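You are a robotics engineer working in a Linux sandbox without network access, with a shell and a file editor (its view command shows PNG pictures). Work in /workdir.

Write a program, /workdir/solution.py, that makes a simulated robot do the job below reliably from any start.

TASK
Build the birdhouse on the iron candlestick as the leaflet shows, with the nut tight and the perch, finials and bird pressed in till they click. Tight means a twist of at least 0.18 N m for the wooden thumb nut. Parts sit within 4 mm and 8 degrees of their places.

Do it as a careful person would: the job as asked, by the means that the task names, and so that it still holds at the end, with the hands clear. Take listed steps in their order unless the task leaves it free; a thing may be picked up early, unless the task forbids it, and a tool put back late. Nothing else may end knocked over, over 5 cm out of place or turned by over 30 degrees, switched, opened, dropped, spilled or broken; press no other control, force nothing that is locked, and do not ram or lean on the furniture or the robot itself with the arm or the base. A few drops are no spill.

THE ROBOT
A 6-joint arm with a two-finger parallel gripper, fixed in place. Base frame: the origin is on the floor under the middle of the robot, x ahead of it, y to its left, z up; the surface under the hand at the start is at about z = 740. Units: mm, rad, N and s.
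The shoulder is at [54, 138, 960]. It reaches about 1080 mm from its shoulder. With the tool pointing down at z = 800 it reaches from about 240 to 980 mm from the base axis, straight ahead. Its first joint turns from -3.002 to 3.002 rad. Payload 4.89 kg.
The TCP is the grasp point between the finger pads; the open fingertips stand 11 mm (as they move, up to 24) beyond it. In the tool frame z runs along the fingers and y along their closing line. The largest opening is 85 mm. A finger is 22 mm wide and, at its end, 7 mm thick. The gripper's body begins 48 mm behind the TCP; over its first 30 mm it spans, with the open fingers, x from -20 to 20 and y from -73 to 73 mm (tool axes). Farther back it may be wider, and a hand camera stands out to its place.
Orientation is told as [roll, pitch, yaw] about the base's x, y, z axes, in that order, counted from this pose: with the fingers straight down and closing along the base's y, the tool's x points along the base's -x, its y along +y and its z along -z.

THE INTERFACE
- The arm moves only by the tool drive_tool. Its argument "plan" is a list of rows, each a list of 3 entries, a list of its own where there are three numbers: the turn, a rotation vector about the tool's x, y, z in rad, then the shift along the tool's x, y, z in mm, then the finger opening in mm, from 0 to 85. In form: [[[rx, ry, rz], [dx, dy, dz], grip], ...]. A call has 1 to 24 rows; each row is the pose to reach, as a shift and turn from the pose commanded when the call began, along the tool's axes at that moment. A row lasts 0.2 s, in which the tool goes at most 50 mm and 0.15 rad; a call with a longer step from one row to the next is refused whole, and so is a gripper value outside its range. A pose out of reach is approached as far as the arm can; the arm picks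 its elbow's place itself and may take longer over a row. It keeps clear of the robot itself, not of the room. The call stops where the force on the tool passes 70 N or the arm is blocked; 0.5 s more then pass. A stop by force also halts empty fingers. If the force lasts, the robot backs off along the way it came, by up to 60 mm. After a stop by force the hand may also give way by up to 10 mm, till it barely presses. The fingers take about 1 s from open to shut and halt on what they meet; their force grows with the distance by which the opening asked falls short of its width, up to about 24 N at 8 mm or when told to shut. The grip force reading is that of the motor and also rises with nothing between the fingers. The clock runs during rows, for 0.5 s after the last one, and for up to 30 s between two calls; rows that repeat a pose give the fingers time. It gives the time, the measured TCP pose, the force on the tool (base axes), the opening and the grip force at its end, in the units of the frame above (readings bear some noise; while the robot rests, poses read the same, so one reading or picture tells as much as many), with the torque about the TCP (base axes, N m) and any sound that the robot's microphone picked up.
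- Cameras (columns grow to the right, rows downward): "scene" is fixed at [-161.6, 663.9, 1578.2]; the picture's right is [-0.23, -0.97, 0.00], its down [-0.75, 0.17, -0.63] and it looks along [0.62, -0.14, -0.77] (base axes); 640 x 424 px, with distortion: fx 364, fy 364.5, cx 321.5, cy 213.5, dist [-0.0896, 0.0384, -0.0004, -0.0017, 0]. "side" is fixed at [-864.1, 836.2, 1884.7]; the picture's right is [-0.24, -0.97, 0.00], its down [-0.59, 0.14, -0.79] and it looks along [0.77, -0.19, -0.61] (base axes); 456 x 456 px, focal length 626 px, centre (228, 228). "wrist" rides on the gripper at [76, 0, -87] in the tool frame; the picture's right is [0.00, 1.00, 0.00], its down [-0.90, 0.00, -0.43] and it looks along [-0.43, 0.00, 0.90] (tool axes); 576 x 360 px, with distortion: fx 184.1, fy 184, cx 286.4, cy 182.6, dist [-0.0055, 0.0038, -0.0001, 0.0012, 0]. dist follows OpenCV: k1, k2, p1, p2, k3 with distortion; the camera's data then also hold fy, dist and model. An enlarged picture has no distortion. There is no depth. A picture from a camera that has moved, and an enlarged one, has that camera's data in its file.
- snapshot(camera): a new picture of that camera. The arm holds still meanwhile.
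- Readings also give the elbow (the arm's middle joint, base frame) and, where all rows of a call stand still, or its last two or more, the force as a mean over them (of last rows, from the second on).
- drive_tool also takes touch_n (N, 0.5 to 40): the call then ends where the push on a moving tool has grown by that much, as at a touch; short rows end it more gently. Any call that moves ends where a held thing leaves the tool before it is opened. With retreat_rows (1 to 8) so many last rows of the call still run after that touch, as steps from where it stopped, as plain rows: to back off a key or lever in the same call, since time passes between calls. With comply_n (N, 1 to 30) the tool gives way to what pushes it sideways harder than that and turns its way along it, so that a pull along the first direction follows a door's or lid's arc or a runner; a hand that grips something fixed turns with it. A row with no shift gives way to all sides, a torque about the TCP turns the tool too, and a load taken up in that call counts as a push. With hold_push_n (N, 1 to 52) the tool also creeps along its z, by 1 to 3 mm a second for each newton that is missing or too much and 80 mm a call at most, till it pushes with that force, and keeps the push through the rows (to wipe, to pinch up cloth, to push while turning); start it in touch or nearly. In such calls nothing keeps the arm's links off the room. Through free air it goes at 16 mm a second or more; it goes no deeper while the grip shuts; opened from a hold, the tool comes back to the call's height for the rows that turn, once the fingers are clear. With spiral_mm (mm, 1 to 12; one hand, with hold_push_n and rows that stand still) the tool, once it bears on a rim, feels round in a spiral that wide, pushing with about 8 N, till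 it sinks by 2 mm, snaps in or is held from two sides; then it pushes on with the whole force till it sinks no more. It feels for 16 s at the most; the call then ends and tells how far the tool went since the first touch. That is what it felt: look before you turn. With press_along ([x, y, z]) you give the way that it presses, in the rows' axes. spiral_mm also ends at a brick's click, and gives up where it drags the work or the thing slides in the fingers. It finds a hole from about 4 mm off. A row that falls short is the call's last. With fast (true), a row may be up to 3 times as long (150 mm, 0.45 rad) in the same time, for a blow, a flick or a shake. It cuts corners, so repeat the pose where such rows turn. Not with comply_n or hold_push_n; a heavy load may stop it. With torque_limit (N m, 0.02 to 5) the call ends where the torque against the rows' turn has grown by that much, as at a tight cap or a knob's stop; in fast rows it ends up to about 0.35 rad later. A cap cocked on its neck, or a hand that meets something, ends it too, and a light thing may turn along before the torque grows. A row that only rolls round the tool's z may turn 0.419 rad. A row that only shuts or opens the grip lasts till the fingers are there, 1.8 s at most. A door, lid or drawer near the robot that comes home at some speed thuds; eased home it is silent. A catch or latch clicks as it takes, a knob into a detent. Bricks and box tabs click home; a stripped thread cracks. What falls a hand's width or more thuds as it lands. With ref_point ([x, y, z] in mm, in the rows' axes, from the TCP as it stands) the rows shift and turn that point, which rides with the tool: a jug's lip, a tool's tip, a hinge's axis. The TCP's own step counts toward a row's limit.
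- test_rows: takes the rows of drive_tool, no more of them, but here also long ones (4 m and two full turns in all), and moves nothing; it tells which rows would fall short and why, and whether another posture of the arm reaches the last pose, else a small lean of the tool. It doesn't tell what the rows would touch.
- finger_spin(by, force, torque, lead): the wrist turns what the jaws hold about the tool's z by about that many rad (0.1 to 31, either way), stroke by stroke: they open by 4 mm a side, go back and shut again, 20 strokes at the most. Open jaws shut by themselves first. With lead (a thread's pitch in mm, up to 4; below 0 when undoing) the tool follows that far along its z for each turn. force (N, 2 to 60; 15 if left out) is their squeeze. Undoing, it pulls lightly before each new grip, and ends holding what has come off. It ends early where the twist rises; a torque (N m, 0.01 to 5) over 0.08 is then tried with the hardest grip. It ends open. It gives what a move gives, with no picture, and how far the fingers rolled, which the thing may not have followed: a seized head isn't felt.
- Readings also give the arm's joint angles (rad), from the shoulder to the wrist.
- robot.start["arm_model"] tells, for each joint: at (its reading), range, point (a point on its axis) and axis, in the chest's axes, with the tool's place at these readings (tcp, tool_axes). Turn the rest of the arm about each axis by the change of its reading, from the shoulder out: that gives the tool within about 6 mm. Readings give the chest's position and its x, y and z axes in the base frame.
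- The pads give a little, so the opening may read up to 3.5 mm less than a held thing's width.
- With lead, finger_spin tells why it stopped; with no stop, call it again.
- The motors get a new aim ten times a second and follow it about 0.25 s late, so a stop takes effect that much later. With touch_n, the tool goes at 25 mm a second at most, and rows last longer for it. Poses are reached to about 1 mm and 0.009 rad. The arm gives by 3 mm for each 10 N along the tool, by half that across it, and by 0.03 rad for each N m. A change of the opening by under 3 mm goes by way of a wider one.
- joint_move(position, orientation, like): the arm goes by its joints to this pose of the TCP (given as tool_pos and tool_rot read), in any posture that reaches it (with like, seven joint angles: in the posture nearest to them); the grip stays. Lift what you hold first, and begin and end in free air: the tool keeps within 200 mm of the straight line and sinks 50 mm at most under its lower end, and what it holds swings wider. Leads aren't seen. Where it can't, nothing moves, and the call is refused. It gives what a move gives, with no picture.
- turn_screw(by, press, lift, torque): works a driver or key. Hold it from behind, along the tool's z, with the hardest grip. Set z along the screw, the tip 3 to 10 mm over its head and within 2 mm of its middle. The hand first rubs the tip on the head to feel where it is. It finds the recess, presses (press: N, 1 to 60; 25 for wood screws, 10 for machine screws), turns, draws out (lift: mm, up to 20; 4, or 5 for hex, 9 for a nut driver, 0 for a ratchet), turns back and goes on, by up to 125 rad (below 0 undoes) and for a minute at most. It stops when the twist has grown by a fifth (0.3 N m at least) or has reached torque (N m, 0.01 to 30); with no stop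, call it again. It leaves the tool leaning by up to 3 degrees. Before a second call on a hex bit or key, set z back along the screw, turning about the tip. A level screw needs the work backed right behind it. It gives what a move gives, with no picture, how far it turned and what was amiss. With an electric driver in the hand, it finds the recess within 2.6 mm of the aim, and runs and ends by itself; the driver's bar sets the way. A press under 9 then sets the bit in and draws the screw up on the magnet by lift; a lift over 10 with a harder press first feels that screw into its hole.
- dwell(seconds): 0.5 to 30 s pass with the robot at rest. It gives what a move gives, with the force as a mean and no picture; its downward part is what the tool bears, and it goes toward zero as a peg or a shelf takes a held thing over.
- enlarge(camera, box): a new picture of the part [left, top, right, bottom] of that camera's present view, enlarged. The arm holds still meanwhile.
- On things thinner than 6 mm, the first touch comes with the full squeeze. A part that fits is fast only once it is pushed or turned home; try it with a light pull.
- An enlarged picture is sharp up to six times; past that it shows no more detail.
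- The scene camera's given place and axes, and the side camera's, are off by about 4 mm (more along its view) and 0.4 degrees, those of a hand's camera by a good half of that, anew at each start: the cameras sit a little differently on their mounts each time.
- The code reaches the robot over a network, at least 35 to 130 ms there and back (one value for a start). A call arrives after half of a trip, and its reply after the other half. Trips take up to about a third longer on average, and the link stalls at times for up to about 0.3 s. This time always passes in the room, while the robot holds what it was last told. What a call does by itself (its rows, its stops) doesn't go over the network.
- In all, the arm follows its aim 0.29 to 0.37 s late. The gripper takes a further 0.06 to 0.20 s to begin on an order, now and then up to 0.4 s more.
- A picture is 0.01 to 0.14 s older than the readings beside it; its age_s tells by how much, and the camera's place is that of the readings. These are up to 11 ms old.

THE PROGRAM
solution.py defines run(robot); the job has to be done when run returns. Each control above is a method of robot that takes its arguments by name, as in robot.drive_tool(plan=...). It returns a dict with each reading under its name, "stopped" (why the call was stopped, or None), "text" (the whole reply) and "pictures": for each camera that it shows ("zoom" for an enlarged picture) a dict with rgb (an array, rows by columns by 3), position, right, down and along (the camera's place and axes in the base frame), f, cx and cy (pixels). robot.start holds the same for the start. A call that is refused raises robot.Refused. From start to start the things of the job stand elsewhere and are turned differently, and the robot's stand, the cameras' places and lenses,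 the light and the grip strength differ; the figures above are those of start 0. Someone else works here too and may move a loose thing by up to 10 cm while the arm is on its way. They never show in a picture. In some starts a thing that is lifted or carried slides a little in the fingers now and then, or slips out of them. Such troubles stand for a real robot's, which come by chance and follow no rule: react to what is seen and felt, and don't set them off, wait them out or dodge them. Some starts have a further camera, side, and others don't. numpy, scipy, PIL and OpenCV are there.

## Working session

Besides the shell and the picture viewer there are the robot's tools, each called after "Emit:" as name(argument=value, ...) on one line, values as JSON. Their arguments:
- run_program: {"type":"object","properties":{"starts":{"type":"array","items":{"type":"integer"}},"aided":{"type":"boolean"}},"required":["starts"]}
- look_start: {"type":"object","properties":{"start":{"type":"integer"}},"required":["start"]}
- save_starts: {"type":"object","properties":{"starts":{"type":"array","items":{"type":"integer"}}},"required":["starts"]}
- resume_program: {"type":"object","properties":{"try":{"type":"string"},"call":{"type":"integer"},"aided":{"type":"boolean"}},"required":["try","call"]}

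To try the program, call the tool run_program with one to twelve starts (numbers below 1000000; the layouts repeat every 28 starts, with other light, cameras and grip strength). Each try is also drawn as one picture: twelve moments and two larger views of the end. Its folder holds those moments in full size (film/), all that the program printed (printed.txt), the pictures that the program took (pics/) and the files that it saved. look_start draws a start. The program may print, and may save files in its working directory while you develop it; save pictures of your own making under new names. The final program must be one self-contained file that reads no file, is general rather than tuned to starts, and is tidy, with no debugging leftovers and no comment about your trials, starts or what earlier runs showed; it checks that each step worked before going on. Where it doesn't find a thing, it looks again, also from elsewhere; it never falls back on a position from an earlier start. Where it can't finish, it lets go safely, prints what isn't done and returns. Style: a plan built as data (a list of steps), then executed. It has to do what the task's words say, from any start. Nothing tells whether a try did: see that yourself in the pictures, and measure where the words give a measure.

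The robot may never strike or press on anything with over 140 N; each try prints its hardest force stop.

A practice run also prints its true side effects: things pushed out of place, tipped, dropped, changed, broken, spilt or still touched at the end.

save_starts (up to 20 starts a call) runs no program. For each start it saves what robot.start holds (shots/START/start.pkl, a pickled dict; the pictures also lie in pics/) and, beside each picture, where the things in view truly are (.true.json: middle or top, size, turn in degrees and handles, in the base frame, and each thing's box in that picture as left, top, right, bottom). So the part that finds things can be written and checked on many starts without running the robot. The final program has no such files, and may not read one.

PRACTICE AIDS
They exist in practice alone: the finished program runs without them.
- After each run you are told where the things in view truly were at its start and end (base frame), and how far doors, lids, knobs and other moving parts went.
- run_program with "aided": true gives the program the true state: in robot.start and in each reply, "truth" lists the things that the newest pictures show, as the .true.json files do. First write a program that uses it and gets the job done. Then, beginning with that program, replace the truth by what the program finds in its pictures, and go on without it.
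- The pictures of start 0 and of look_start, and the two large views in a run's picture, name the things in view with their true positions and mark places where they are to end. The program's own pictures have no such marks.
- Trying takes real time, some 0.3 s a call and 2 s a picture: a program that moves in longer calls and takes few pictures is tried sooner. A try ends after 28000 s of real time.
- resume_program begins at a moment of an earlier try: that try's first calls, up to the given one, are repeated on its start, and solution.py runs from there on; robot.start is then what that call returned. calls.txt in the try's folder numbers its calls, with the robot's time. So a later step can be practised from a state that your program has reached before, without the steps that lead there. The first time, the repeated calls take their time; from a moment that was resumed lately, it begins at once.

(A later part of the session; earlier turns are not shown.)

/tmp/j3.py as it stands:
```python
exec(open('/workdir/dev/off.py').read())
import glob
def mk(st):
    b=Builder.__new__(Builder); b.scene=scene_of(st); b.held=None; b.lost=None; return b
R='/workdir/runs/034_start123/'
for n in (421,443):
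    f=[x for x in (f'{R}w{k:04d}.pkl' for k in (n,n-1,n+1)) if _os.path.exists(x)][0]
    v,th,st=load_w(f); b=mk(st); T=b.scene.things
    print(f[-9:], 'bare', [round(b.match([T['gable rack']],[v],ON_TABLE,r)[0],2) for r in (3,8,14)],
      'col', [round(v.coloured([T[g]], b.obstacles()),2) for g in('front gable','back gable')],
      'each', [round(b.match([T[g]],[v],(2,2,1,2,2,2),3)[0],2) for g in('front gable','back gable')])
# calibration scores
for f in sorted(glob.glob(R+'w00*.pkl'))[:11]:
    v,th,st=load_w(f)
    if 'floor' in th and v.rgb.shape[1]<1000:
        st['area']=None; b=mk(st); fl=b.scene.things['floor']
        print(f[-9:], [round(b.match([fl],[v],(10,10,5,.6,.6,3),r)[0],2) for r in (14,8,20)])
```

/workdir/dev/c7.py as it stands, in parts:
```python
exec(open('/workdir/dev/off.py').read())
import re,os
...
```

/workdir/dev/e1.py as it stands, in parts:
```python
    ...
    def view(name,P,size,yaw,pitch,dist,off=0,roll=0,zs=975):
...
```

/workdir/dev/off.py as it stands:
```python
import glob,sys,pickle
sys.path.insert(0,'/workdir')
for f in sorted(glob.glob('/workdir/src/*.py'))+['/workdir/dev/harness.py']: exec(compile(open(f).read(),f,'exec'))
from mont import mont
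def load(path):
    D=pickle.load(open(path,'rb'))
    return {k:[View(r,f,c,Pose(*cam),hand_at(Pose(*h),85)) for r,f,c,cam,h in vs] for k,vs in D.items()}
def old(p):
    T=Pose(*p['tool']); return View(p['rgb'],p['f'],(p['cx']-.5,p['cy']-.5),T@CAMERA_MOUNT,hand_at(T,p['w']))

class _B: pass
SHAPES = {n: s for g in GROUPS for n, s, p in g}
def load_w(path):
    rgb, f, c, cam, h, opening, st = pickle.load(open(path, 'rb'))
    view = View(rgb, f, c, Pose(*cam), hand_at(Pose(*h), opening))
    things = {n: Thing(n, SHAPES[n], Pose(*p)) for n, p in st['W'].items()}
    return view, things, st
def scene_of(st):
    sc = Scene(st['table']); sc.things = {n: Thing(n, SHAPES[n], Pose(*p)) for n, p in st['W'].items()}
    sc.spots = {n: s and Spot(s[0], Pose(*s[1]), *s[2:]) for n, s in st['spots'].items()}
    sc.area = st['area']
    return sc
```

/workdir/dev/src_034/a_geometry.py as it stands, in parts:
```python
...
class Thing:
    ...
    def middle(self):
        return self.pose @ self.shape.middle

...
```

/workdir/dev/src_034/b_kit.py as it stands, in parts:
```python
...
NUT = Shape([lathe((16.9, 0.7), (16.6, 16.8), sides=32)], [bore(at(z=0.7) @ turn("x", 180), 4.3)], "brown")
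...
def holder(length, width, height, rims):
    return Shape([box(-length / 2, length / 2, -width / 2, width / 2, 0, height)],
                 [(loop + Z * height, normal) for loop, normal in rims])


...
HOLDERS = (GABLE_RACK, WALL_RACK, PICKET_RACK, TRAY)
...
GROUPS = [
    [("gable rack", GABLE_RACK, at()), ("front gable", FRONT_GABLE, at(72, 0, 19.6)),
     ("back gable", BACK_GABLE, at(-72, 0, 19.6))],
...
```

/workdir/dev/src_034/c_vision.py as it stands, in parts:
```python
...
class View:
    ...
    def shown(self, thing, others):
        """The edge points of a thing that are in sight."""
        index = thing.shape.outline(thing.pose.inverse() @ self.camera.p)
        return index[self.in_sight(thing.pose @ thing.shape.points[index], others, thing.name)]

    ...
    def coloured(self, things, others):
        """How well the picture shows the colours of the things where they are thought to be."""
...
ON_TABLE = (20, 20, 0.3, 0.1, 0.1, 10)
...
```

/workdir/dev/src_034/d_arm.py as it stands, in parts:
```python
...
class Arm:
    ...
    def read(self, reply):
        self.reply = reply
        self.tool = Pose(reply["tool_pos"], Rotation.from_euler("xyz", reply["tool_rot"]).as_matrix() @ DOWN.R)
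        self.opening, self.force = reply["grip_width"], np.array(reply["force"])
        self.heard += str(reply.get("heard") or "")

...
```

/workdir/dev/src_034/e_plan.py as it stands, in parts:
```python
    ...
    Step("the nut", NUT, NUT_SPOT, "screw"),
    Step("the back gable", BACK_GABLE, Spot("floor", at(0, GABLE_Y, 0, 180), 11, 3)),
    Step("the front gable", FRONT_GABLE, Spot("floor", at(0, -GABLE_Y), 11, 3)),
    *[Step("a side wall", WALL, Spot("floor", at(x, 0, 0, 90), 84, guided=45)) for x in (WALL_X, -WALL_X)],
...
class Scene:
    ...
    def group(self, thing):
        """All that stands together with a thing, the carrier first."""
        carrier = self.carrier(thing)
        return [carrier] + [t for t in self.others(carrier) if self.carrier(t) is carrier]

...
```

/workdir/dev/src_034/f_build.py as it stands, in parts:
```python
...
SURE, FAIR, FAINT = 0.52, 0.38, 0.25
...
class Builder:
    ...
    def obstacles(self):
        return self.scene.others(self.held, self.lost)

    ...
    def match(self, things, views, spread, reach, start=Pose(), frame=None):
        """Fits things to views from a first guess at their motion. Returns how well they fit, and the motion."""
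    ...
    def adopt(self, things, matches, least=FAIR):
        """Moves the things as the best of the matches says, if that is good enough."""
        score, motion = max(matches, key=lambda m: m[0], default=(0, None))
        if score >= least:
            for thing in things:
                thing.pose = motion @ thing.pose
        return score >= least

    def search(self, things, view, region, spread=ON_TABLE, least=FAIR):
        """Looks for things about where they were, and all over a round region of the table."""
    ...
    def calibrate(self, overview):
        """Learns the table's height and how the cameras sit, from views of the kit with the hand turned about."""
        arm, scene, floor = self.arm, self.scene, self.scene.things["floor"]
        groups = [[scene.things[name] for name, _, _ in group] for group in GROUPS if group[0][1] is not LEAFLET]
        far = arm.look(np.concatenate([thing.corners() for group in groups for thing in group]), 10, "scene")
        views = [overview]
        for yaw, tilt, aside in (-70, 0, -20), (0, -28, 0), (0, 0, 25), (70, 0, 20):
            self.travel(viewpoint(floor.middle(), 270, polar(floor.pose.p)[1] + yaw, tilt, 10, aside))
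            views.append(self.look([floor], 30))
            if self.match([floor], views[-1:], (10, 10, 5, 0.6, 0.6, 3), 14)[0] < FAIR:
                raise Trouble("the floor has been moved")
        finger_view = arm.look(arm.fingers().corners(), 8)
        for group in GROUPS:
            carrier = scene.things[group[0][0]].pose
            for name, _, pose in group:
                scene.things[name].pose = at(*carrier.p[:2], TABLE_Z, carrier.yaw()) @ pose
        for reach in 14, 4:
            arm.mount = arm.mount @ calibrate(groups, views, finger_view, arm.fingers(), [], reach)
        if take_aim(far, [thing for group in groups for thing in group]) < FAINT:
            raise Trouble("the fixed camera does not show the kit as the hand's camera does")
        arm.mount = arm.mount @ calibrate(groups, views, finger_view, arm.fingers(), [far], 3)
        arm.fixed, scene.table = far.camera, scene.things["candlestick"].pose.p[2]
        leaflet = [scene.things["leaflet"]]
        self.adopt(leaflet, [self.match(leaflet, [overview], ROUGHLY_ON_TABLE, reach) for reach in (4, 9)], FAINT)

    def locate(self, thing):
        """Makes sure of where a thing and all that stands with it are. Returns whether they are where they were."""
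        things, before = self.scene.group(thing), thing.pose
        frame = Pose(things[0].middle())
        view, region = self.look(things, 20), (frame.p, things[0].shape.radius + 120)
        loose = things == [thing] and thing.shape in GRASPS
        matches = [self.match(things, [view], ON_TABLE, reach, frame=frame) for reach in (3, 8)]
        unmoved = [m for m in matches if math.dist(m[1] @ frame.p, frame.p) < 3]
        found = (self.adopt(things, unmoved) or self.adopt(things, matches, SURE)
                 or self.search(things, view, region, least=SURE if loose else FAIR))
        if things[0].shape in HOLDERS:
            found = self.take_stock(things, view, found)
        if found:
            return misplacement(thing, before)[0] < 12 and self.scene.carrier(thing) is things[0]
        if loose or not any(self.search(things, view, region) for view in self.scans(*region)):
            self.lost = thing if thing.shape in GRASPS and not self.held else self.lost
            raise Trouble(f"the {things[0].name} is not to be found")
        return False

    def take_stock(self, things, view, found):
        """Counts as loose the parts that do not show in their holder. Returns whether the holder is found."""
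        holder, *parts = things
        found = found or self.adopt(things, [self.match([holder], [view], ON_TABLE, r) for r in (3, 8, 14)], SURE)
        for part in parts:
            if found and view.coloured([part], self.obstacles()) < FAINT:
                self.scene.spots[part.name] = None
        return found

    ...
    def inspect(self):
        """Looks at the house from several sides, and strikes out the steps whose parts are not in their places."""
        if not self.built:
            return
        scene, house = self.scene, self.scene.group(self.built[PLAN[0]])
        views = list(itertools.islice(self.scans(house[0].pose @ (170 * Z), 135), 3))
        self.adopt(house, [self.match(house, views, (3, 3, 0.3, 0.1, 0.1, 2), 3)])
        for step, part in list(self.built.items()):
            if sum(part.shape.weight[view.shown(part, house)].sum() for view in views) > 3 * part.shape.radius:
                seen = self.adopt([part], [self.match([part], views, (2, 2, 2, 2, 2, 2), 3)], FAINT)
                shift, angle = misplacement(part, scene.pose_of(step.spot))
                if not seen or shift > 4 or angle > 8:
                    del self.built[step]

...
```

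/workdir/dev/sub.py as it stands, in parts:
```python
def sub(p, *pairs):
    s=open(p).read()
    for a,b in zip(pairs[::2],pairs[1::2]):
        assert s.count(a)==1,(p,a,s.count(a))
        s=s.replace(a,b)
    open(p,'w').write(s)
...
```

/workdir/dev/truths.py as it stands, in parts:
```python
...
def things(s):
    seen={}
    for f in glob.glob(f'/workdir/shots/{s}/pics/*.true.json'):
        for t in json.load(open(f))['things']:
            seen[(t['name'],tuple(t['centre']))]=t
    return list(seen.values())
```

```bash
cd /workdir; cat src/d_arm.py; cat dev/sub.py
```

```text
# ---------------------------------------------------------------- moving

class Arm:
    """The robot's controls, in poses of the base frame."""

    def __init__(self, robot):
        self.robot, self.mount, self.grip, self.heard = robot, CAMERA_MOUNT, 85.0, ""
        self.read(robot.start)
        self.aim = self.tool
        scene = robot.start["pictures"]["scene"]
        axes = Rotation.from_matrix(np.c_[scene["right"], scene["down"], scene["along"]])
        self.fixed = Pose(scene["position"], axes.as_matrix())

    def read(self, reply):
        self.reply = reply
        self.tool = Pose(reply["tool_pos"], Rotation.from_euler("xyz", reply["tool_rot"]).as_matrix() @ DOWN.R)
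        self.opening, self.force = reply["grip_width"], np.array(reply["force"])
        self.heard += str(reply.get("heard") or "")

    def follow(self, waypoints, stride=45.0, **options):
        """Goes straight from one pose to the next. Returns why it was stopped, if it was."""
        poses = [self.aim]
        for goal in waypoints:
            start = poses[-1]
            step = start.inverse() @ goal
            count = max(1, math.ceil(np.linalg.norm(step.p) / stride), math.ceil(step.angle() / min(7, stride / 4)))
            poses += [start.towards(goal, (k + 1) / count) for k in range(count)]
        poses = poses[1:]
        while poses:
            steps = [self.aim.inverse() @ pose for pose in poses[:24]]
            steps = list(itertools.takewhile(lambda s: s.angle() < 110, steps))
            goal, poses = poses[len(steps) - 1], poses[len(steps):]
            plan = [[s.rotvec().tolist(), s.p.tolist(), self.grip] for s in steps]
            try:
                self.read(self.robot.drive_tool(plan=plan, **options))
            except self.robot.Refused as refusal:
                return f"refused: {refusal}"
            strayed = np.linalg.norm(self.tool.p - goal.p) > 5 or {"comply_n", "hold_push_n"} & set(options)
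            self.aim = self.tool if strayed or self.reply["stopped"] else goal.towards(self.tool, 0.35)
            if self.reply["stopped"]:
                return self.reply["stopped"]
        return None

    def set_grip(self, opening):
        self.grip = float(opening)
        self.read(self.robot.drive_tool(plan=[[[0, 0, 0], [0, 0, 0], self.grip]]))

    def rest(self, seconds=0.5):
        self.read(self.robot.dwell(seconds=seconds))

    def spin(self, **how):
        self.read(self.robot.finger_spin(**how))
        self.aim, self.grip = self.tool, self.opening

    def camera(self, name, tool):
        return tool @ self.mount if name == "wrist" else self.fixed

    def preview(self, tool, camera="wrist"):
        """A view that tells what a camera would take in with the tool at a pose."""
        wide = self.robot.start["pictures"][camera]
        return View(wide["rgb"], wide["f"], (wide["cx"], wide["cy"]), self.camera(camera, tool),
                    hand_at(tool, self.opening))

    def look(self, points, margin=12.0, camera="wrist"):
        """An enlarged picture that takes in the points."""
        wide = self.robot.start["pictures"][camera]
        size, (k1, k2) = np.array(wide["rgb"].shape[1::-1], float), wide.get("dist", (0, 0))[:2]
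        local = self.camera(camera, self.tool).inverse() @ points
        depth = np.maximum(local[:, 2:], 30)
        rays = local[:, :2] / depth
        square = np.minimum(1, (rays ** 2).sum(1, keepdims=True))
        pixels = rays * (1 + k1 * square + k2 * square ** 2) * wide["f"] + [wide["cx"], wide["cy"]]
        low, high = (pixels - margin * wide["f"] / depth).min(0), (pixels + margin * wide["f"] / depth).max(0)
        half = size / 2 * np.clip(((high - low) / size).max(), 1 / 6, 1)
        centre = np.clip((low + high) / 2, half, size - half)
        return self.enlarge(np.r_[centre - half, centre + half], camera)

    def enlarge(self, corners, camera="wrist"):
        picture = self.robot.enlarge(camera=camera, box=[float(c) for c in corners])["pictures"]["zoom"]
        return View(picture["rgb"], picture["f"], (picture["cx"] - 0.5, picture["cy"] - 0.5),
                    self.camera(camera, self.tool), hand_at(self.tool, self.opening))

    def fingers(self):
        return Thing("fingers", Shape(pads(self.opening)), self.tool)

    def panorama(self):
        """A sharp picture of all that the hand's camera sees before the fingers, put together from six."""
        wide = self.robot.start["pictures"]["wrist"]
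        size, centre = np.array(wide["rgb"].shape[1::-1]) // 3, 3 * np.array([wide["cx"], wide["cy"]]) - 8
        rgb = np.zeros((6 * size[1] - 8, 9 * size[0] - 12, 3), np.uint8)
        for corner in itertools.product(range(3), range(2)):
            tile = self.enlarge(np.r_[corner * size, corner * size + size])
            scale = 3 * wide["f"] / tile.focal
            cv2.warpAffine(tile.rgb, np.c_[np.eye(2) * scale, centre - scale * tile.centre], rgb.shape[1::-1], rgb,
                           cv2.INTER_LINEAR, cv2.BORDER_TRANSPARENT)
        return View(rgb, 3 * wide["f"], centre, tile.camera, tile.hand)


def viewpoint(point, distance, yaw, tilt=0.0, above=10.0, aside=0.0):
    """The tool pose that has a point at a distance from the camera, so far above and beside its axis."""
    attitude = turn("z", yaw) @ turn("y", tilt) @ DOWN
    return attitude.moved(point - attitude @ CAMERA_MOUNT @ turn("x", above) @ turn("y", aside) @ (Z * distance))


def outward(point):
    return turn("z", polar(point)[1]) @ X


def drawn_in(tool):
    """The pose, moved towards the robot as far as the arm's reach demands."""
    while joints_for(tool)[1] < 4 and polar(tool.p)[0] > 400:
        tool = tool.moved(-2 * outward(tool.p))
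    return tool


def rise(pose, height):
    path = []
    while pose.p[2] < height - 0.1:
        pose = drawn_in(pose.moved(Z * min(25, height - pose.p[2])))
        path.append(pose)
    return path


def swing(start, goal):
    """Poses from start to goal with the joints turning evenly, so that the wrist stays within its range."""
    a, b = joints_for(start)[0], joints_for(goal)[0]
    count = math.ceil(max(abs(b - a).max() / 0.11, np.linalg.norm(goal.p - start.p) / 40, 1))
    return [arm_at(a + (b - a) * k / count)[0] for k in range(1, count)] + [goal]


def sub(p, *pairs):
    s=open(p).read()
    for a,b in zip(pairs[::2],pairs[1::2]):
        assert s.count(a)==1,(p,a,s.count(a))
        s=s.replace(a,b)
    open(p,'w').write(s)
def between(p, a, b, new):
    s=open(p).read(); i=s.index(a); j=s.index(b,i); open(p,'w').write(s[:i]+new+s[j:])
```

```bash
cd /workdir; diff -r src dev/src_034 && echo same; ls runs | tail -5; ls /tmp/j3.py
```

```text
same
034_start122
034_start123
034_start124
034_start125
034_start93
/tmp/j3.py
```

```bash
cd /workdir; cat > /tmp/fx.py <<'EOF'
exec(open('/workdir/dev/sub.py').read())
sub('/workdir/src/f_build.py',
'''            if self.match([floor], views[-1:], (10, 10, 5, 0.6, 0.6, 3), 14)[0] < FAIR:
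''',
'''            if all(self.match([floor], views[-1:], (10, 10, 5, 0.6, 0.6, 3), r)[0] < FAIR for r in (14, 20, 8)):
''',
'''        found = (self.adopt(things, unmoved) or self.adopt(things, matches, SURE)
                 or self.search(things, view, region, least=SURE if loose else FAIR))
''',
'''        found = self.adopt(things, unmoved) or self.adopt(things, matches, SURE)
        if not found:
            remains = self.remains(things, view) if things[0].shape in HOLDERS else 0.0
            found = self.search(things, view, region, least=max(remains, SURE if loose else FAIR)) or remains >= SURE
''',
'''    def take_stock(self, things, view, found):
''',
'''    def remains(self, things, view):
        """How well a view bears out that a holder stands where it did, with only some of its parts left in it."""
        holder, *parts = things
        left = [part for part in parts if view.coloured([part], self.obstacles()) >= FAINT]
        score, motion = self.match([holder, *left], [view], ON_TABLE, 3)
        return score if 0 < len(left) < len(parts) and math.dist(motion @ holder.middle(), holder.middle()) < 3 else 0.0

    def take_stock(self, things, view, found):
''',
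'''            if sum(part.shape.weight[view.shown(part, house)].sum() for view in views) > 3 * part.shape.radius:
''',
'''            shown = sum(part.shape.weight[view.shown(part, house)].sum() for view in views)
            if part.shape is not NUT and shown > 3 * part.shape.radius:
''')
EOF
python3 /tmp/fx.py; cat src/*.py | awk 'length>120'
cat > /tmp/j4.py <<'EOF'
exec(open('/workdir/dev/off.py').read())
import os
def mk(st):
    b=Builder.__new__(Builder); b.scene=scene_of(st); b.held=None; b.lost=None; return b
R='/workdir/runs/034_start123/'
for n in (421,443):
    f=[x for x in (f'{R}w{k:04d}.pkl' for k in (n,n-1,n+1)) if os.path.exists(x)][0]
    v,th,st=load_w(f); b=mk(st); T=b.scene.things
    g=b.scene.group(T['gable rack']); p0=T['gable rack'].pose.p.copy()
    print(f[-9:], [t.name for t in g], 'remains', round(b.remains(g,v),2))
    b.look=lambda *a: v
    try: print(' locate', b.locate(T['back gable']), 'moved', np.round(T['gable rack'].pose.p-p0,1), {k:bool(b.scene.spots[k]) for k in ('front gable','back gable')})
    except Exception as e: print(' exc',repr(e))
EOF
time python3 /tmp/j4.py
```

```text
w0421.pkl ['gable rack', 'front gable', 'back gable'] remains 0.54
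 locate True moved [0. 0. 0.] {'front gable': False, 'back gable': True}
w0443.pkl ['gable rack', 'front gable', 'back gable'] remains 0.59
 locate True moved [0. 0. 0.] {'front gable': False, 'back gable': True}
real	0m5.518s
user	0m5.293s
sys	0m0.303s
```

```bash
cd /workdir; cat src/*.py > solution.py; python3 -m py_compile solution.py && echo ok; cp -r src dev/src_035; cp solution.py dev/solution_035.py; wc -l solution.py; grep -nE "open\(|pickle|truth|import os|time\.|print\(" solution.py; python3 -m pyflakes solution.py 2>&1 | head; md5sum solution.py
```

```text
ok
2097 solution.py
1378:    def into_the_open(self, part):
2012:        how = carrier is part and scene.into_the_open(part)
2095:            print(f"Stopped: {trouble}.")
2097:    print(f"Not done: {', '.join(undone)}." if undone else "The birdhouse is built.")
python3.13: No module named pyflakes
5dfeda4b32bfb7acd98282b33324e2c9  solution.py
```

Emit:
run_program(starts=[14,15,16,17,18,19,20,21,22,23], aided=false)

```text
start 14: the program ran to its end; ended at 1203 s after 707 calls; force stops 0; side effects: none; picture: runs/035_start14/film.png
truly, at the start (base frame, mm): iron candlestick middle [505.0, 653.0, 787.0], turned 45.0 degrees; birdhouse floor middle [295.0, 733.0, 753.0], turned -45.0 degrees; plain back gable middle [341.0, 970.0, 815.0], turned -60.0 degrees; front gable middle [413.0, 845.0, 816.0], turned -60.0 degrees; side wall middle [706.0, 553.0, 784.0], turned -48.0 degrees; side wall middle [777.0, 472.0, 784.0], turned -48.0 degrees; birdhouse roof middle [567.0, 411.0, 786.0], turned 129.0 degrees; fence picket middle [622.0, 276.0, 773.0], turned -47.0 degrees; fence picket middle [659.0, 310.0, 773.0], turned -47.0 degrees; fence picket middle [695.0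, 345.0, 773.0], turned -47.0 degrees; fence picket middle [655.0, 241.0, 773.0], turned -47.0 degrees; fence picket middle [692.0, 275.0, 773.0], turned -47.0 degrees; fence picket middle [728.0, 310.0, 773.0], turned -47.0 degrees; wooden thumb nut middle [461.0, 530.0, 749.0], turned -135.0 degrees; pine perch middle [112.0, 799.0, 777.0], turned -28.0 degrees; ridge finial middle [149.0, 870.0, 774.0], turned -28.0 degrees
truly, at the end (base frame, mm): iron candlestick middle [506.0, 652.0, 787.0], turned 44.0 degrees; birdhouse floor middle [490.0, 636.0, 828.0], turned -45.0 degrees; plain back gable middle [534.0, 680.0, 882.0], turned 135.0 degrees; front gable middle [477.0, 624.0, 883.0], turned -46.0 degrees; side wall middle [535.0, 624.0, 865.0], turned 44.0 degrees; side wall middle [478.0, 681.0, 865.0], turned 45.0 degrees; birdhouse roof middle [507.0, 653.0, 929.0], turned 134.0 degrees; fence picket middle [453.0, 573.0, 844.0], turned -45.0 degrees; fence picket middle [468.0, 557.0, 844.0], turned -46.0 degrees; fence picket middle [483.0, 542.0, 844.0], turned -45.0 degrees; fence picket middle [426.0, 600.0, 844.0], turned 135.0 degrees; fence picket middle [410.0, 615.0, 844.0], turned 134.0 degrees; fence picket middle [395.0, 631.0, 844.0], turned 135.0 degrees; wooden thumb nut middle [506.0, 652.0, 836.0], turned -112.0 degrees; pine perch middle [461.0, 608.0, 867.0], turned -46.0 degrees; ridge finial middle [471.0, 618.0, 987.0], turned -75.0 degrees
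The birdhouse is built.

start 15: the program ran to its end; ended at 1300 s after 773 calls; force stops 0; side effects: none; picture: runs/035_start15/film.png
truly, at the start (base frame, mm): iron candlestick middle [573.0, 600.0, 787.0], turned -41.0 degrees; birdhouse floor middle [410.0, 669.0, 753.0], turned -49.0 degrees; plain back gable middle [478.0, 899.0, 815.0], turned -20.0 degrees; front gable middle [613.0, 850.0, 816.0], turned -20.0 degrees; side wall middle [792.0, 529.0, 784.0], turned -28.0 degrees; side wall middle [888.0, 479.0, 784.0], turned -28.0 degrees; birdhouse roof middle [641.0, 433.0, 786.0], turned 34.0 degrees; fence picket middle [719.0, 269.0, 773.0], turned -23.0 degrees; fence picket middle [739.0, 315.0, 773.0], turned -23.0 degrees; fence picket middle [758.0, 361.0, 773.0], turned -23.0 degrees; fence picket middle [763.0, 250.0, 773.0], turned -23.0 degrees; fence picket middle [783.0, 296.0, 773.0], turned -23.0 degrees; fence picket middle [803.0, 342.0, 773.0], turned -23.0 degrees; wooden thumb nut middle [743.0, 643.0, 749.0], turned -89.0 degrees; pine perch middle [207.0, 820.0, 777.0], turned -53.0 degrees; ridge finial middle [271.0, 869.0, 774.0], turned -53.0 degrees
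truly, at the end (base frame, mm): iron candlestick middle [573.0, 600.0, 787.0], turned -41.0 degrees; birdhouse floor middle [558.0, 583.0, 828.0], turned -40.0 degrees; plain back gable middle [599.0, 630.0, 882.0], turned 140.0 degrees; front gable middle [548.0, 570.0, 882.0], turned -40.0 degrees; side wall middle [604.0, 574.0, 865.0], turned 49.0 degrees; side wall middle [543.0, 626.0, 865.0], turned 50.0 degrees; birdhouse roof middle [573.0, 600.0, 929.0], turned 140.0 degrees; fence picket middle [527.0, 516.0, 844.0], turned -40.0 degrees; fence picket middle [543.0, 501.0, 844.0], turned -40.0 degrees; fence picket middle [560.0, 488.0, 844.0], turned -40.0 degrees; fence picket middle [498.0, 541.0, 844.0], turned 140.0 degrees; fence picket middle [481.0, 555.0, 844.0], turned 140.0 degrees; fence picket middle [464.0, 569.0, 844.0], turned 140.0 degrees; wooden thumb nut middle [573.0, 600.0, 836.0], turned -74.0 degrees; pine perch middle [533.0, 552.0, 867.0], turned -40.0 degrees; ridge finial middle [541.0, 562.0, 986.0], turned -71.0 degrees
The birdhouse is built.

start 16: the program ran to its end; ended at 1493 s after 859 calls; force stops 0; side effects: none; picture: runs/035_start16/film.png
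truly, at the start (base frame, mm): iron candlestick middle [556.0, 590.0, 787.0], turned -28.0 degrees; birdhouse floor middle [303.0, 556.0, 753.0], turned 123.0 degrees; plain back gable middle [322.0, 861.0, 815.0], turned -46.0 degrees; front gable middle [422.0, 757.0, 816.0], turned -46.0 degrees; side wall middle [711.0, 473.0, 784.0], turned -50.0 degrees; side wall middle [780.0, 390.0, 784.0], turned -50.0 degrees; birdhouse roof middle [639.0, 293.0, 786.0], turned -40.0 degrees; fence picket middle [732.0, 214.0, 773.0], turned -45.0 degrees; fence picket middle [768.0, 249.0, 773.0], turned -45.0 degrees; fence picket middle [803.0, 284.0, 773.0], turned -45.0 degrees; fence picket middle [766.0, 180.0, 773.0], turned -45.0 degrees; fence picket middle [802.0, 215.0, 773.0], turned -45.0 degrees; fence picket middle [837.0, 250.0, 773.0], turned -45.0 degrees; wooden thumb nut middle [449.0, 410.0, 749.0], turned 25.0 degrees; pine perch middle [152.0, 753.0, 777.0], turned -43.0 degrees; ridge finial middle [207.0, 811.0, 774.0], turned -43.0 degrees
truly, at the end (base frame, mm): iron candlestick middle [556.0, 590.0, 787.0], turned -28.0 degrees; birdhouse floor middle [546.0, 570.0, 828.0], turned -28.0 degrees; plain back gable middle [575.0, 626.0, 883.0], turned 152.0 degrees; front gable middle [538.0, 555.0, 882.0], turned -27.0 degrees; side wall middle [592.0, 573.0, 865.0], turned 63.0 degrees; side wall middle [521.0, 610.0, 865.0], turned 63.0 degrees; birdhouse roof middle [556.0, 591.0, 929.0], turned -27.0 degrees; fence picket middle [530.0, 498.0, 844.0], turned -28.0 degrees; fence picket middle [549.0, 488.0, 844.0], turned -27.0 degrees; fence picket middle [569.0, 478.0, 844.0], turned -27.0 degrees; fence picket middle [496.0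, 516.0, 844.0], turned 153.0 degrees; fence picket middle [476.0, 526.0, 844.0], turned 153.0 degrees; fence picket middle [457.0, 536.0, 844.0], turned -28.0 degrees; wooden thumb nut middle [556.0, 590.0, 836.0], turned 42.0 degrees; pine perch middle [527.0, 535.0, 867.0], turned 153.0 degrees; ridge finial middle [533.0, 546.0, 986.0], turned -118.0 degrees
The birdhouse is built.

start 17: the program ran to its end; ended at 1485 s after 845 calls; force stops 0; side effects: none; picture: runs/035_start17/film.png
truly, at the start (base frame, mm): iron candlestick middle [518.0, 518.0, 787.0], turned 175.0 degrees; birdhouse floor middle [376.0, 656.0, 753.0], turned 127.0 degrees; plain back gable middle [426.0, 882.0, 815.0], turned -33.0 degrees; front gable middle [546.0, 804.0, 816.0], turned -33.0 degrees; side wall middle [695.0, 563.0, 784.0], turned -48.0 degrees; side wall middle [767.0, 483.0, 784.0], turned -48.0 degrees; birdhouse roof middle [673.0, 368.0, 786.0], turned -29.0 degrees; fence picket middle [781.0, 296.0, 773.0], turned -43.0 degrees; fence picket middle [815.0, 332.0, 773.0], turned -43.0 degrees; fence picket middle [849.0, 369.0, 773.0], turned -43.0 degrees; fence picket middle [816.0, 263.0, 773.0], turned -43.0 degrees; fence picket middle [850.0, 299.0, 773.0], turned -43.0 degrees; fence picket middle [884.0, 336.0, 773.0], turned -43.0 degrees; wooden thumb nut middle [706.0, 226.0, 749.0], turned 82.0 degrees; pine perch middle [209.0, 783.0, 777.0], turned -38.0 degrees; ridge finial middle [259.0, 846.0, 774.0], turned -38.0 degrees
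truly, at the end (base frame, mm): iron candlestick middle [518.0, 517.0, 787.0], turned 175.0 degrees; birdhouse floor middle [516.0, 495.0, 828.0], turned -5.0 degrees; plain back gable middle [521.0, 557.0, 882.0], turned 175.0 degrees; front gable middle [515.0, 477.0, 883.0], turned -5.0 degrees; side wall middle [558.0, 514.0, 865.0], turned 85.0 degrees; side wall middle [478.0, 521.0, 865.0], turned 85.0 degrees; birdhouse roof middle [518.0, 516.0, 929.0], turned -5.0 degrees; fence picket middle [528.0, 422.0, 844.0], turned -5.0 degrees; fence picket middle [551.0, 420.0, 844.0], turned -5.0 degrees; fence picket middle [572.0, 418.0, 844.0], turned -4.0 degrees; fence picket middle [490.0, 425.0, 844.0], turned 175.0 degrees; fence picket middle [469.0, 427.0, 844.0], turned 175.0 degrees; fence picket middle [447.0, 429.0, 844.0], turned 175.0 degrees; wooden thumb nut middle [518.0, 517.0, 836.0], turned 119.0 degrees; pine perch middle [513.0, 455.0, 867.0], turned 175.0 degrees; ridge finial middle [514.0, 466.0, 987.0], turned -65.0 degrees
The birdhouse is built.

start 18: the program ran to its end; ended at 1275 s after 734 calls; force stops 0; side effects: none; picture: runs/035_start18/film.png
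truly, at the start (base frame, mm): iron candlestick middle [545.0, 664.0, 787.0], turned -40.0 degrees; birdhouse floor middle [349.0, 597.0, 753.0], turned -137.0 degrees; plain back gable middle [351.0, 964.0, 815.0], turned -58.0 degrees; front gable middle [427.0, 841.0, 816.0], turned -58.0 degrees; side wall middle [697.0, 568.0, 784.0], turned -41.0 degrees; side wall middle [779.0, 498.0, 784.0], turned -41.0 degrees; birdhouse roof middle [529.0, 453.0, 786.0], turned 38.0 degrees; fence picket middle [663.0, 280.0, 773.0], turned -31.0 degrees; fence picket middle [689.0, 323.0, 773.0], turned -31.0 degrees; fence picket middle [715.0, 366.0, 773.0], turned -31.0 degrees; fence picket middle [705.0, 255.0, 773.0], turned -31.0 degrees; fence picket middle [730.0, 298.0, 773.0], turned -31.0 degrees; fence picket middle [756.0, 341.0, 773.0], turned -31.0 degrees; wooden thumb nut middle [599.0, 565.0, 749.0], turned 125.0 degrees; pine perch middle [141.0, 866.0, 777.0], turned -59.0 degrees; ridge finial middle [210.0, 907.0, 774.0], turned -59.0 degrees
truly, at the end (base frame, mm): iron candlestick middle [545.0, 663.0, 787.0], turned -40.0 degrees; birdhouse floor middle [531.0, 646.0, 828.0], turned -39.0 degrees; plain back gable middle [570.0, 694.0, 882.0], turned 141.0 degrees; front gable middle [520.0, 633.0, 882.0], turned -40.0 degrees; side wall middle [577.0, 638.0, 865.0], turned 50.0 degrees; side wall middle [515.0, 689.0, 865.0], turned 50.0 degrees; birdhouse roof middle [546.0, 664.0, 929.0], turned 140.0 degrees; fence picket middle [500.0, 578.0, 844.0], turned -39.0 degrees; fence picket middle [517.0, 564.0, 844.0], turned -39.0 degrees; fence picket middle [534.0, 550.0, 844.0], turned -39.0 degrees; fence picket middle [470.0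, 603.0, 844.0], turned 141.0 degrees; fence picket middle [453.0, 616.0, 844.0], turned 141.0 degrees; fence picket middle [437.0, 631.0, 844.0], turned 141.0 degrees; wooden thumb nut middle [545.0, 663.0, 836.0], turned 157.0 degrees; pine perch middle [505.0, 615.0, 867.0], turned 140.0 degrees; ridge finial middle [514.0, 625.0, 986.0], turned -70.0 degrees
The birdhouse is built.

start 19: the program ran to its end; ended at 1101 s after 665 calls; force stops 0; side effects: none; picture: runs/035_start19/film.png
truly, at the start (base frame, mm): iron candlestick middle [505.0, 649.0, 787.0], turned 72.0 degrees; birdhouse floor middle [223.0, 662.0, 753.0], turned 144.0 degrees; plain back gable middle [269.0, 927.0, 815.0], turned -44.0 degrees; front gable middle [374.0, 828.0, 816.0], turned -44.0 degrees; side wall middle [653.0, 552.0, 784.0], turned -51.0 degrees; side wall middle [721.0, 468.0, 784.0], turned -51.0 degrees; birdhouse roof middle [419.0, 457.0, 786.0], turned 23.0 degrees; fence picket middle [628.0, 235.0, 773.0], turned -26.0 degrees; fence picket middle [650.0, 280.0, 773.0], turned -26.0 degrees; fence picket middle [672.0, 325.0, 773.0], turned -26.0 degrees; fence picket middle [671.0, 214.0, 773.0], turned -26.0 degrees; fence picket middle [693.0, 258.0, 773.0], turned -26.0 degrees; fence picket middle [715.0, 303.0, 773.0], turned -26.0 degrees; wooden thumb nut middle [363.0, 589.0, 749.0], turned -66.0 degrees; pine perch middle [93.0, 846.0, 777.0], turned -47.0 degrees; ridge finial middle [152.0, 901.0, 774.0], turned -47.0 degrees
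truly, at the end (base frame, mm): iron candlestick middle [505.0, 648.0, 787.0], turned 72.0 degrees; birdhouse floor middle [498.0, 627.0, 828.0], turned -18.0 degrees; plain back gable middle [518.0, 686.0, 882.0], turned 162.0 degrees; front gable middle [493.0, 610.0, 883.0], turned -18.0 degrees; side wall middle [468.0, 661.0, 865.0], turned 72.0 degrees; side wall middle [544.0, 637.0, 865.0], turned 72.0 degrees; birdhouse roof middle [505.0, 647.0, 929.0], turned -18.0 degrees; fence picket middle [495.0, 553.0, 844.0], turned -18.0 degrees; fence picket middle [516.0, 546.0, 844.0], turned -18.0 degrees; fence picket middle [536.0, 539.0, 844.0], turned -18.0 degrees; fence picket middle [458.0, 565.0, 844.0], turned 162.0 degrees; fence picket middle [437.0, 572.0, 844.0], turned 162.0 degrees; fence picket middle [417.0, 578.0, 844.0], turned -18.0 degrees; wooden thumb nut middle [505.0, 648.0, 836.0], turned -59.0 degrees; pine perch middle [486.0, 588.0, 867.0], turned 162.0 degrees; ridge finial middle [490.0, 600.0, 987.0], turned -108.0 degrees
The birdhouse is built.

start 20: the program ran to its end; ended at 1122 s after 658 calls; force stops 0; side effects: none; picture: runs/035_start20/film.png
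truly, at the start (base frame, mm): iron candlestick middle [401.0, 435.0, 787.0], turned 133.0 degrees; birdhouse floor middle [274.0, 629.0, 753.0], turned -171.0 degrees; plain back gable middle [385.0, 870.0, 815.0], turned -32.0 degrees; front gable middle [507.0, 795.0, 816.0], turned -32.0 degrees; side wall middle [654.0, 479.0, 784.0], turned -45.0 degrees; side wall middle [731.0, 403.0, 784.0], turned -45.0 degrees; birdhouse roof middle [528.0, 331.0, 786.0], turned -37.0 degrees; fence picket middle [636.0, 264.0, 773.0], turned -70.0 degrees; fence picket middle [683.0, 281.0, 773.0], turned -70.0 degrees; fence picket middle [730.0, 298.0, 773.0], turned -70.0 degrees; fence picket middle [652.0, 219.0, 773.0], turned -70.0 degrees; fence picket middle [699.0, 236.0, 773.0], turned -70.0 degrees; fence picket middle [746.0, 253.0, 773.0], turned -70.0 degrees; wooden thumb nut middle [518.0, 483.0, 749.0], turned 132.0 degrees; pine perch middle [65.0, 723.0, 777.0], turned -33.0 degrees; ridge finial middle [109.0, 790.0, 774.0], turned -33.0 degrees
truly, at the end (base frame, mm): iron candlestick middle [401.0, 434.0, 787.0], turned 133.0 degrees; birdhouse floor middle [384.0, 419.0, 828.0], turned -47.0 degrees; plain back gable middle [430.0, 461.0, 882.0], turned 133.0 degrees; front gable middle [372.0, 407.0, 883.0], turned -47.0 degrees; side wall middle [428.0, 405.0, 865.0], turned 43.0 degrees; side wall middle [374.0, 464.0, 865.0], turned 43.0 degrees; birdhouse roof middle [402.0, 435.0, 929.0], turned -47.0 degrees; fence picket middle [319.0, 385.0, 844.0], turned 133.0 degrees; fence picket middle [304.0, 400.0, 844.0], turned 133.0 degrees; fence picket middle [289.0, 416.0, 844.0], turned 133.0 degrees; fence picket middle [345.0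, 356.0, 844.0], turned -47.0 degrees; fence picket middle [359.0, 340.0, 844.0], turned -47.0 degrees; fence picket middle [374.0, 324.0, 844.0], turned -47.0 degrees; wooden thumb nut middle [401.0, 434.0, 836.0], turned 154.0 degrees; pine perch middle [355.0, 392.0, 867.0], turned 133.0 degrees; ridge finial middle [365.0, 401.0, 987.0], turned -108.0 degrees
The birdhouse is built.

start 21: the program ran to its end; ended at 1248 s after 736 calls; force stops 0; side effects: none; picture: runs/035_start21/film.png
truly, at the start (base frame, mm): iron candlestick middle [459.0, 365.0, 787.0], turned -37.0 degrees; birdhouse floor middle [389.0, 595.0, 753.0], turned -68.0 degrees; plain back gable middle [503.0, 764.0, 815.0], turned -30.0 degrees; front gable middle [628.0, 692.0, 816.0], turned -30.0 degrees; side wall middle [687.0, 490.0, 784.0], turned -61.0 degrees; side wall middle [739.0, 395.0, 784.0], turned -61.0 degrees; birdhouse roof middle [639.0, 324.0, 786.0], turned -44.0 degrees; fence picket middle [768.0, 278.0, 773.0], turned -68.0 degrees; fence picket middle [814.0, 296.0, 773.0], turned -68.0 degrees; fence picket middle [861.0, 315.0, 773.0], turned -68.0 degrees; fence picket middle [786.0, 233.0, 773.0], turned -68.0 degrees; fence picket middle [832.0, 252.0, 773.0], turned -68.0 degrees; fence picket middle [879.0, 270.0, 773.0], turned -68.0 degrees; wooden thumb nut middle [726.0, 186.0, 749.0], turned -7.0 degrees; pine perch middle [216.0, 721.0, 777.0], turned -57.0 degrees; ridge finial middle [283.0, 765.0, 774.0], turned -57.0 degrees
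truly, at the end (base frame, mm): iron candlestick middle [459.0, 365.0, 787.0], turned -37.0 degrees; birdhouse floor middle [445.0, 347.0, 828.0], turned -37.0 degrees; plain back gable middle [483.0, 397.0, 882.0], turned 143.0 degrees; front gable middle [435.0, 333.0, 883.0], turned -37.0 degrees; side wall middle [428.0, 389.0, 865.0], turned 53.0 degrees; side wall middle [492.0, 341.0, 865.0], turned 53.0 degrees; birdhouse roof middle [460.0, 366.0, 929.0], turned -37.0 degrees; fence picket middle [418.0, 278.0, 844.0], turned -36.0 degrees; fence picket middle [435.0, 265.0, 844.0], turned -36.0 degrees; fence picket middle [453.0, 252.0, 844.0], turned -37.0 degrees; fence picket middle [388.0, 301.0, 844.0], turned 143.0 degrees; fence picket middle [370.0, 314.0, 844.0], turned 143.0 degrees; fence picket middle [352.0, 327.0, 844.0], turned 144.0 degrees; wooden thumb nut middle [459.0, 365.0, 836.0], turned 0.0 degrees; pine perch middle [422.0, 315.0, 867.0], turned -37.0 degrees; ridge finial middle [430.0, 326.0, 987.0], turned -127.0 degrees
The birdhouse is built.

start 22: the program ran to its end; ended at 1440 s after 804 calls; force stops 0; side effects: none; picture: runs/035_start22/film.png
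truly, at the start (base frame, mm): iron candlestick middle [510.0, 711.0, 787.0], turned -128.0 degrees; birdhouse floor middle [237.0, 789.0, 753.0], turned 45.0 degrees; plain back gable middle [310.0, 995.0, 815.0], turned -18.0 degrees; front gable middle [447.0, 951.0, 816.0], turned -18.0 degrees; side wall middle [677.0, 661.0, 784.0], turned -46.0 degrees; side wall middle [752.0, 584.0, 784.0], turned -46.0 degrees; birdhouse roof middle [525.0, 465.0, 786.0], turned -115.0 degrees; fence picket middle [634.0, 397.0, 773.0], turned -47.0 degrees; fence picket middle [671.0, 431.0, 773.0], turned -47.0 degrees; fence picket middle [707.0, 466.0, 773.0], turned -47.0 degrees; fence picket middle [667.0, 362.0, 773.0], turned -47.0 degrees; fence picket middle [704.0, 396.0, 773.0], turned -47.0 degrees; fence picket middle [740.0, 431.0, 773.0], turned -47.0 degrees; wooden thumb nut middle [346.0, 591.0, 749.0], turned 73.0 degrees; pine perch middle [64.0, 877.0, 777.0], turned -47.0 degrees; ridge finial middle [122.0, 932.0, 774.0], turned -47.0 degrees
truly, at the end (base frame, mm): iron candlestick middle [510.0, 711.0, 787.0], turned -130.0 degrees; birdhouse floor middle [496.0, 694.0, 828.0], turned -40.0 degrees; plain back gable middle [536.0, 741.0, 882.0], turned 140.0 degrees; front gable middle [485.0, 681.0, 883.0], turned -40.0 degrees; side wall middle [542.0, 686.0, 865.0], turned 50.0 degrees; side wall middle [481.0, 737.0, 865.0], turned 50.0 degrees; birdhouse roof middle [511.0, 711.0, 929.0], turned -40.0 degrees; fence picket middle [465.0, 627.0, 844.0], turned -40.0 degrees; fence picket middle [481.0, 613.0, 844.0], turned -40.0 degrees; fence picket middle [498.0, 599.0, 844.0], turned -40.0 degrees; fence picket middle [436.0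, 652.0, 844.0], turned 140.0 degrees; fence picket middle [419.0, 666.0, 844.0], turned 139.0 degrees; fence picket middle [402.0, 680.0, 844.0], turned 140.0 degrees; wooden thumb nut middle [510.0, 711.0, 836.0], turned 26.0 degrees; pine perch middle [471.0, 663.0, 867.0], turned -40.0 degrees; ridge finial middle [479.0, 673.0, 987.0], turned -40.0 degrees
The birdhouse is built.

start 23: the program ran to its end; ended at 1174 s after 681 calls; force stops 0; side effects: none; picture: runs/035_start23/film.png
truly, at the start (base frame, mm): iron candlestick middle [545.0, 615.0, 787.0], turned 151.0 degrees; birdhouse floor middle [306.0, 639.0, 753.0], turned 138.0 degrees; plain back gable middle [397.0, 916.0, 815.0], turned -63.0 degrees; front gable middle [463.0, 788.0, 816.0], turned -63.0 degrees; side wall middle [728.0, 528.0, 784.0], turned -37.0 degrees; side wall middle [813.0, 462.0, 784.0], turned -37.0 degrees; birdhouse roof middle [563.0, 356.0, 786.0], turned -127.0 degrees; fence picket middle [686.0, 235.0, 773.0], turned -41.0 degrees; fence picket middle [719.0, 273.0, 773.0], turned -41.0 degrees; fence picket middle [751.0, 311.0, 773.0], turned -41.0 degrees; fence picket middle [722.0, 204.0, 773.0], turned -41.0 degrees; fence picket middle [755.0, 242.0, 773.0], turned -41.0 degrees; fence picket middle [788.0, 280.0, 773.0], turned -41.0 degrees; wooden thumb nut middle [452.0, 508.0, 749.0], turned -16.0 degrees; pine perch middle [133.0, 769.0, 777.0], turned -27.0 degrees; ridge finial middle [169.0, 840.0, 774.0], turned -27.0 degrees
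truly, at the end (base frame, mm): iron candlestick middle [545.0, 615.0, 787.0], turned 151.0 degrees; birdhouse floor middle [534.0, 595.0, 828.0], turned -29.0 degrees; plain back gable middle [564.0, 649.0, 882.0], turned 151.0 degrees; front gable middle [526.0, 580.0, 882.0], turned -29.0 degrees; side wall middle [580.0, 596.0, 865.0], turned 61.0 degrees; side wall middle [510.0, 635.0, 865.0], turned 61.0 degrees; birdhouse roof middle [544.0, 614.0, 929.0], turned -29.0 degrees; fence picket middle [516.0, 524.0, 844.0], turned -29.0 degrees; fence picket middle [535.0, 512.0, 844.0], turned -29.0 degrees; fence picket middle [554.0, 502.0, 844.0], turned 151.0 degrees; fence picket middle [483.0, 542.0, 844.0], turned 152.0 degrees; fence picket middle [463.0, 552.0, 844.0], turned 151.0 degrees; fence picket middle [444.0, 563.0, 844.0], turned -29.0 degrees; wooden thumb nut middle [545.0, 615.0, 836.0], turned -34.0 degrees; pine perch middle [515.0, 560.0, 867.0], turned 151.0 degrees; ridge finial middle [520.0, 570.0, 986.0], turned -59.0 degrees
The birdhouse is built.
```

```bash
cd /workdir; md5sum solution.py; ls runs/035_start14 | head; ls runs/035_start14/film; head -5 runs/035_start14/calls.txt | cut -c1-400; for s in 14 15 16 17 18 19 20 21 22 23; do f=runs/035_start$s/calls.txt; echo "== $s: snaps $(grep -ciE 'snap|click' $f) thud $(grep -ci thud $f) crack $(grep -ci crack $f) left $(grep -ci 'left the tool' $f) spin $(grep -c finger_spin $f)"; grep finger_spin $f | cut -c1-260 | tail -1; done
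```

```text
5dfeda4b32bfb7acd98282b33324e2c9  solution.py
calls.txt
film
film.png
pics
printed.txt
solution.py
00_0s.png
01_49s.png
02_74s.png
03_120s.png
04_154s.png
05_214s.png
06_373s.png
07_479s.png
08_592s.png
09_812s.png
10_1002s.png
11_1203s.png
1 2.1 s drive_tool
2 4.7 s drive_tool
3 5.9 s dwell
4 6.0 s enlarge
5 6.0 s enlarge
== 14: snaps 0 thud 0 crack 0 left 0 spin 3
145 409.0 s finger_spin
== 15: snaps 0 thud 0 crack 0 left 0 spin 3
143 417.6 s finger_spin
== 16: snaps 0 thud 0 crack 0 left 0 spin 3
92 315.9 s finger_spin
== 17: snaps 0 thud 0 crack 0 left 0 spin 3
152 446.4 s finger_spin
== 18: snaps 0 thud 0 crack 0 left 0 spin 3
142 409.7 s finger_spin
== 19: snaps 0 thud 0 crack 0 left 0 spin 3
89 308.5 s finger_spin
== 20: snaps 0 thud 0 crack 0 left 0 spin 3
98 324.3 s finger_spin
== 21: snaps 0 thud 0 crack 0 left 0 spin 3
100 336.7 s finger_spin
== 22: snaps 0 thud 0 crack 0 left 0 spin 3
89 314.1 s finger_spin
== 23: snaps 0 thud 0 crack 0 left 0 spin 3
96 324.3 s finger_spin
```

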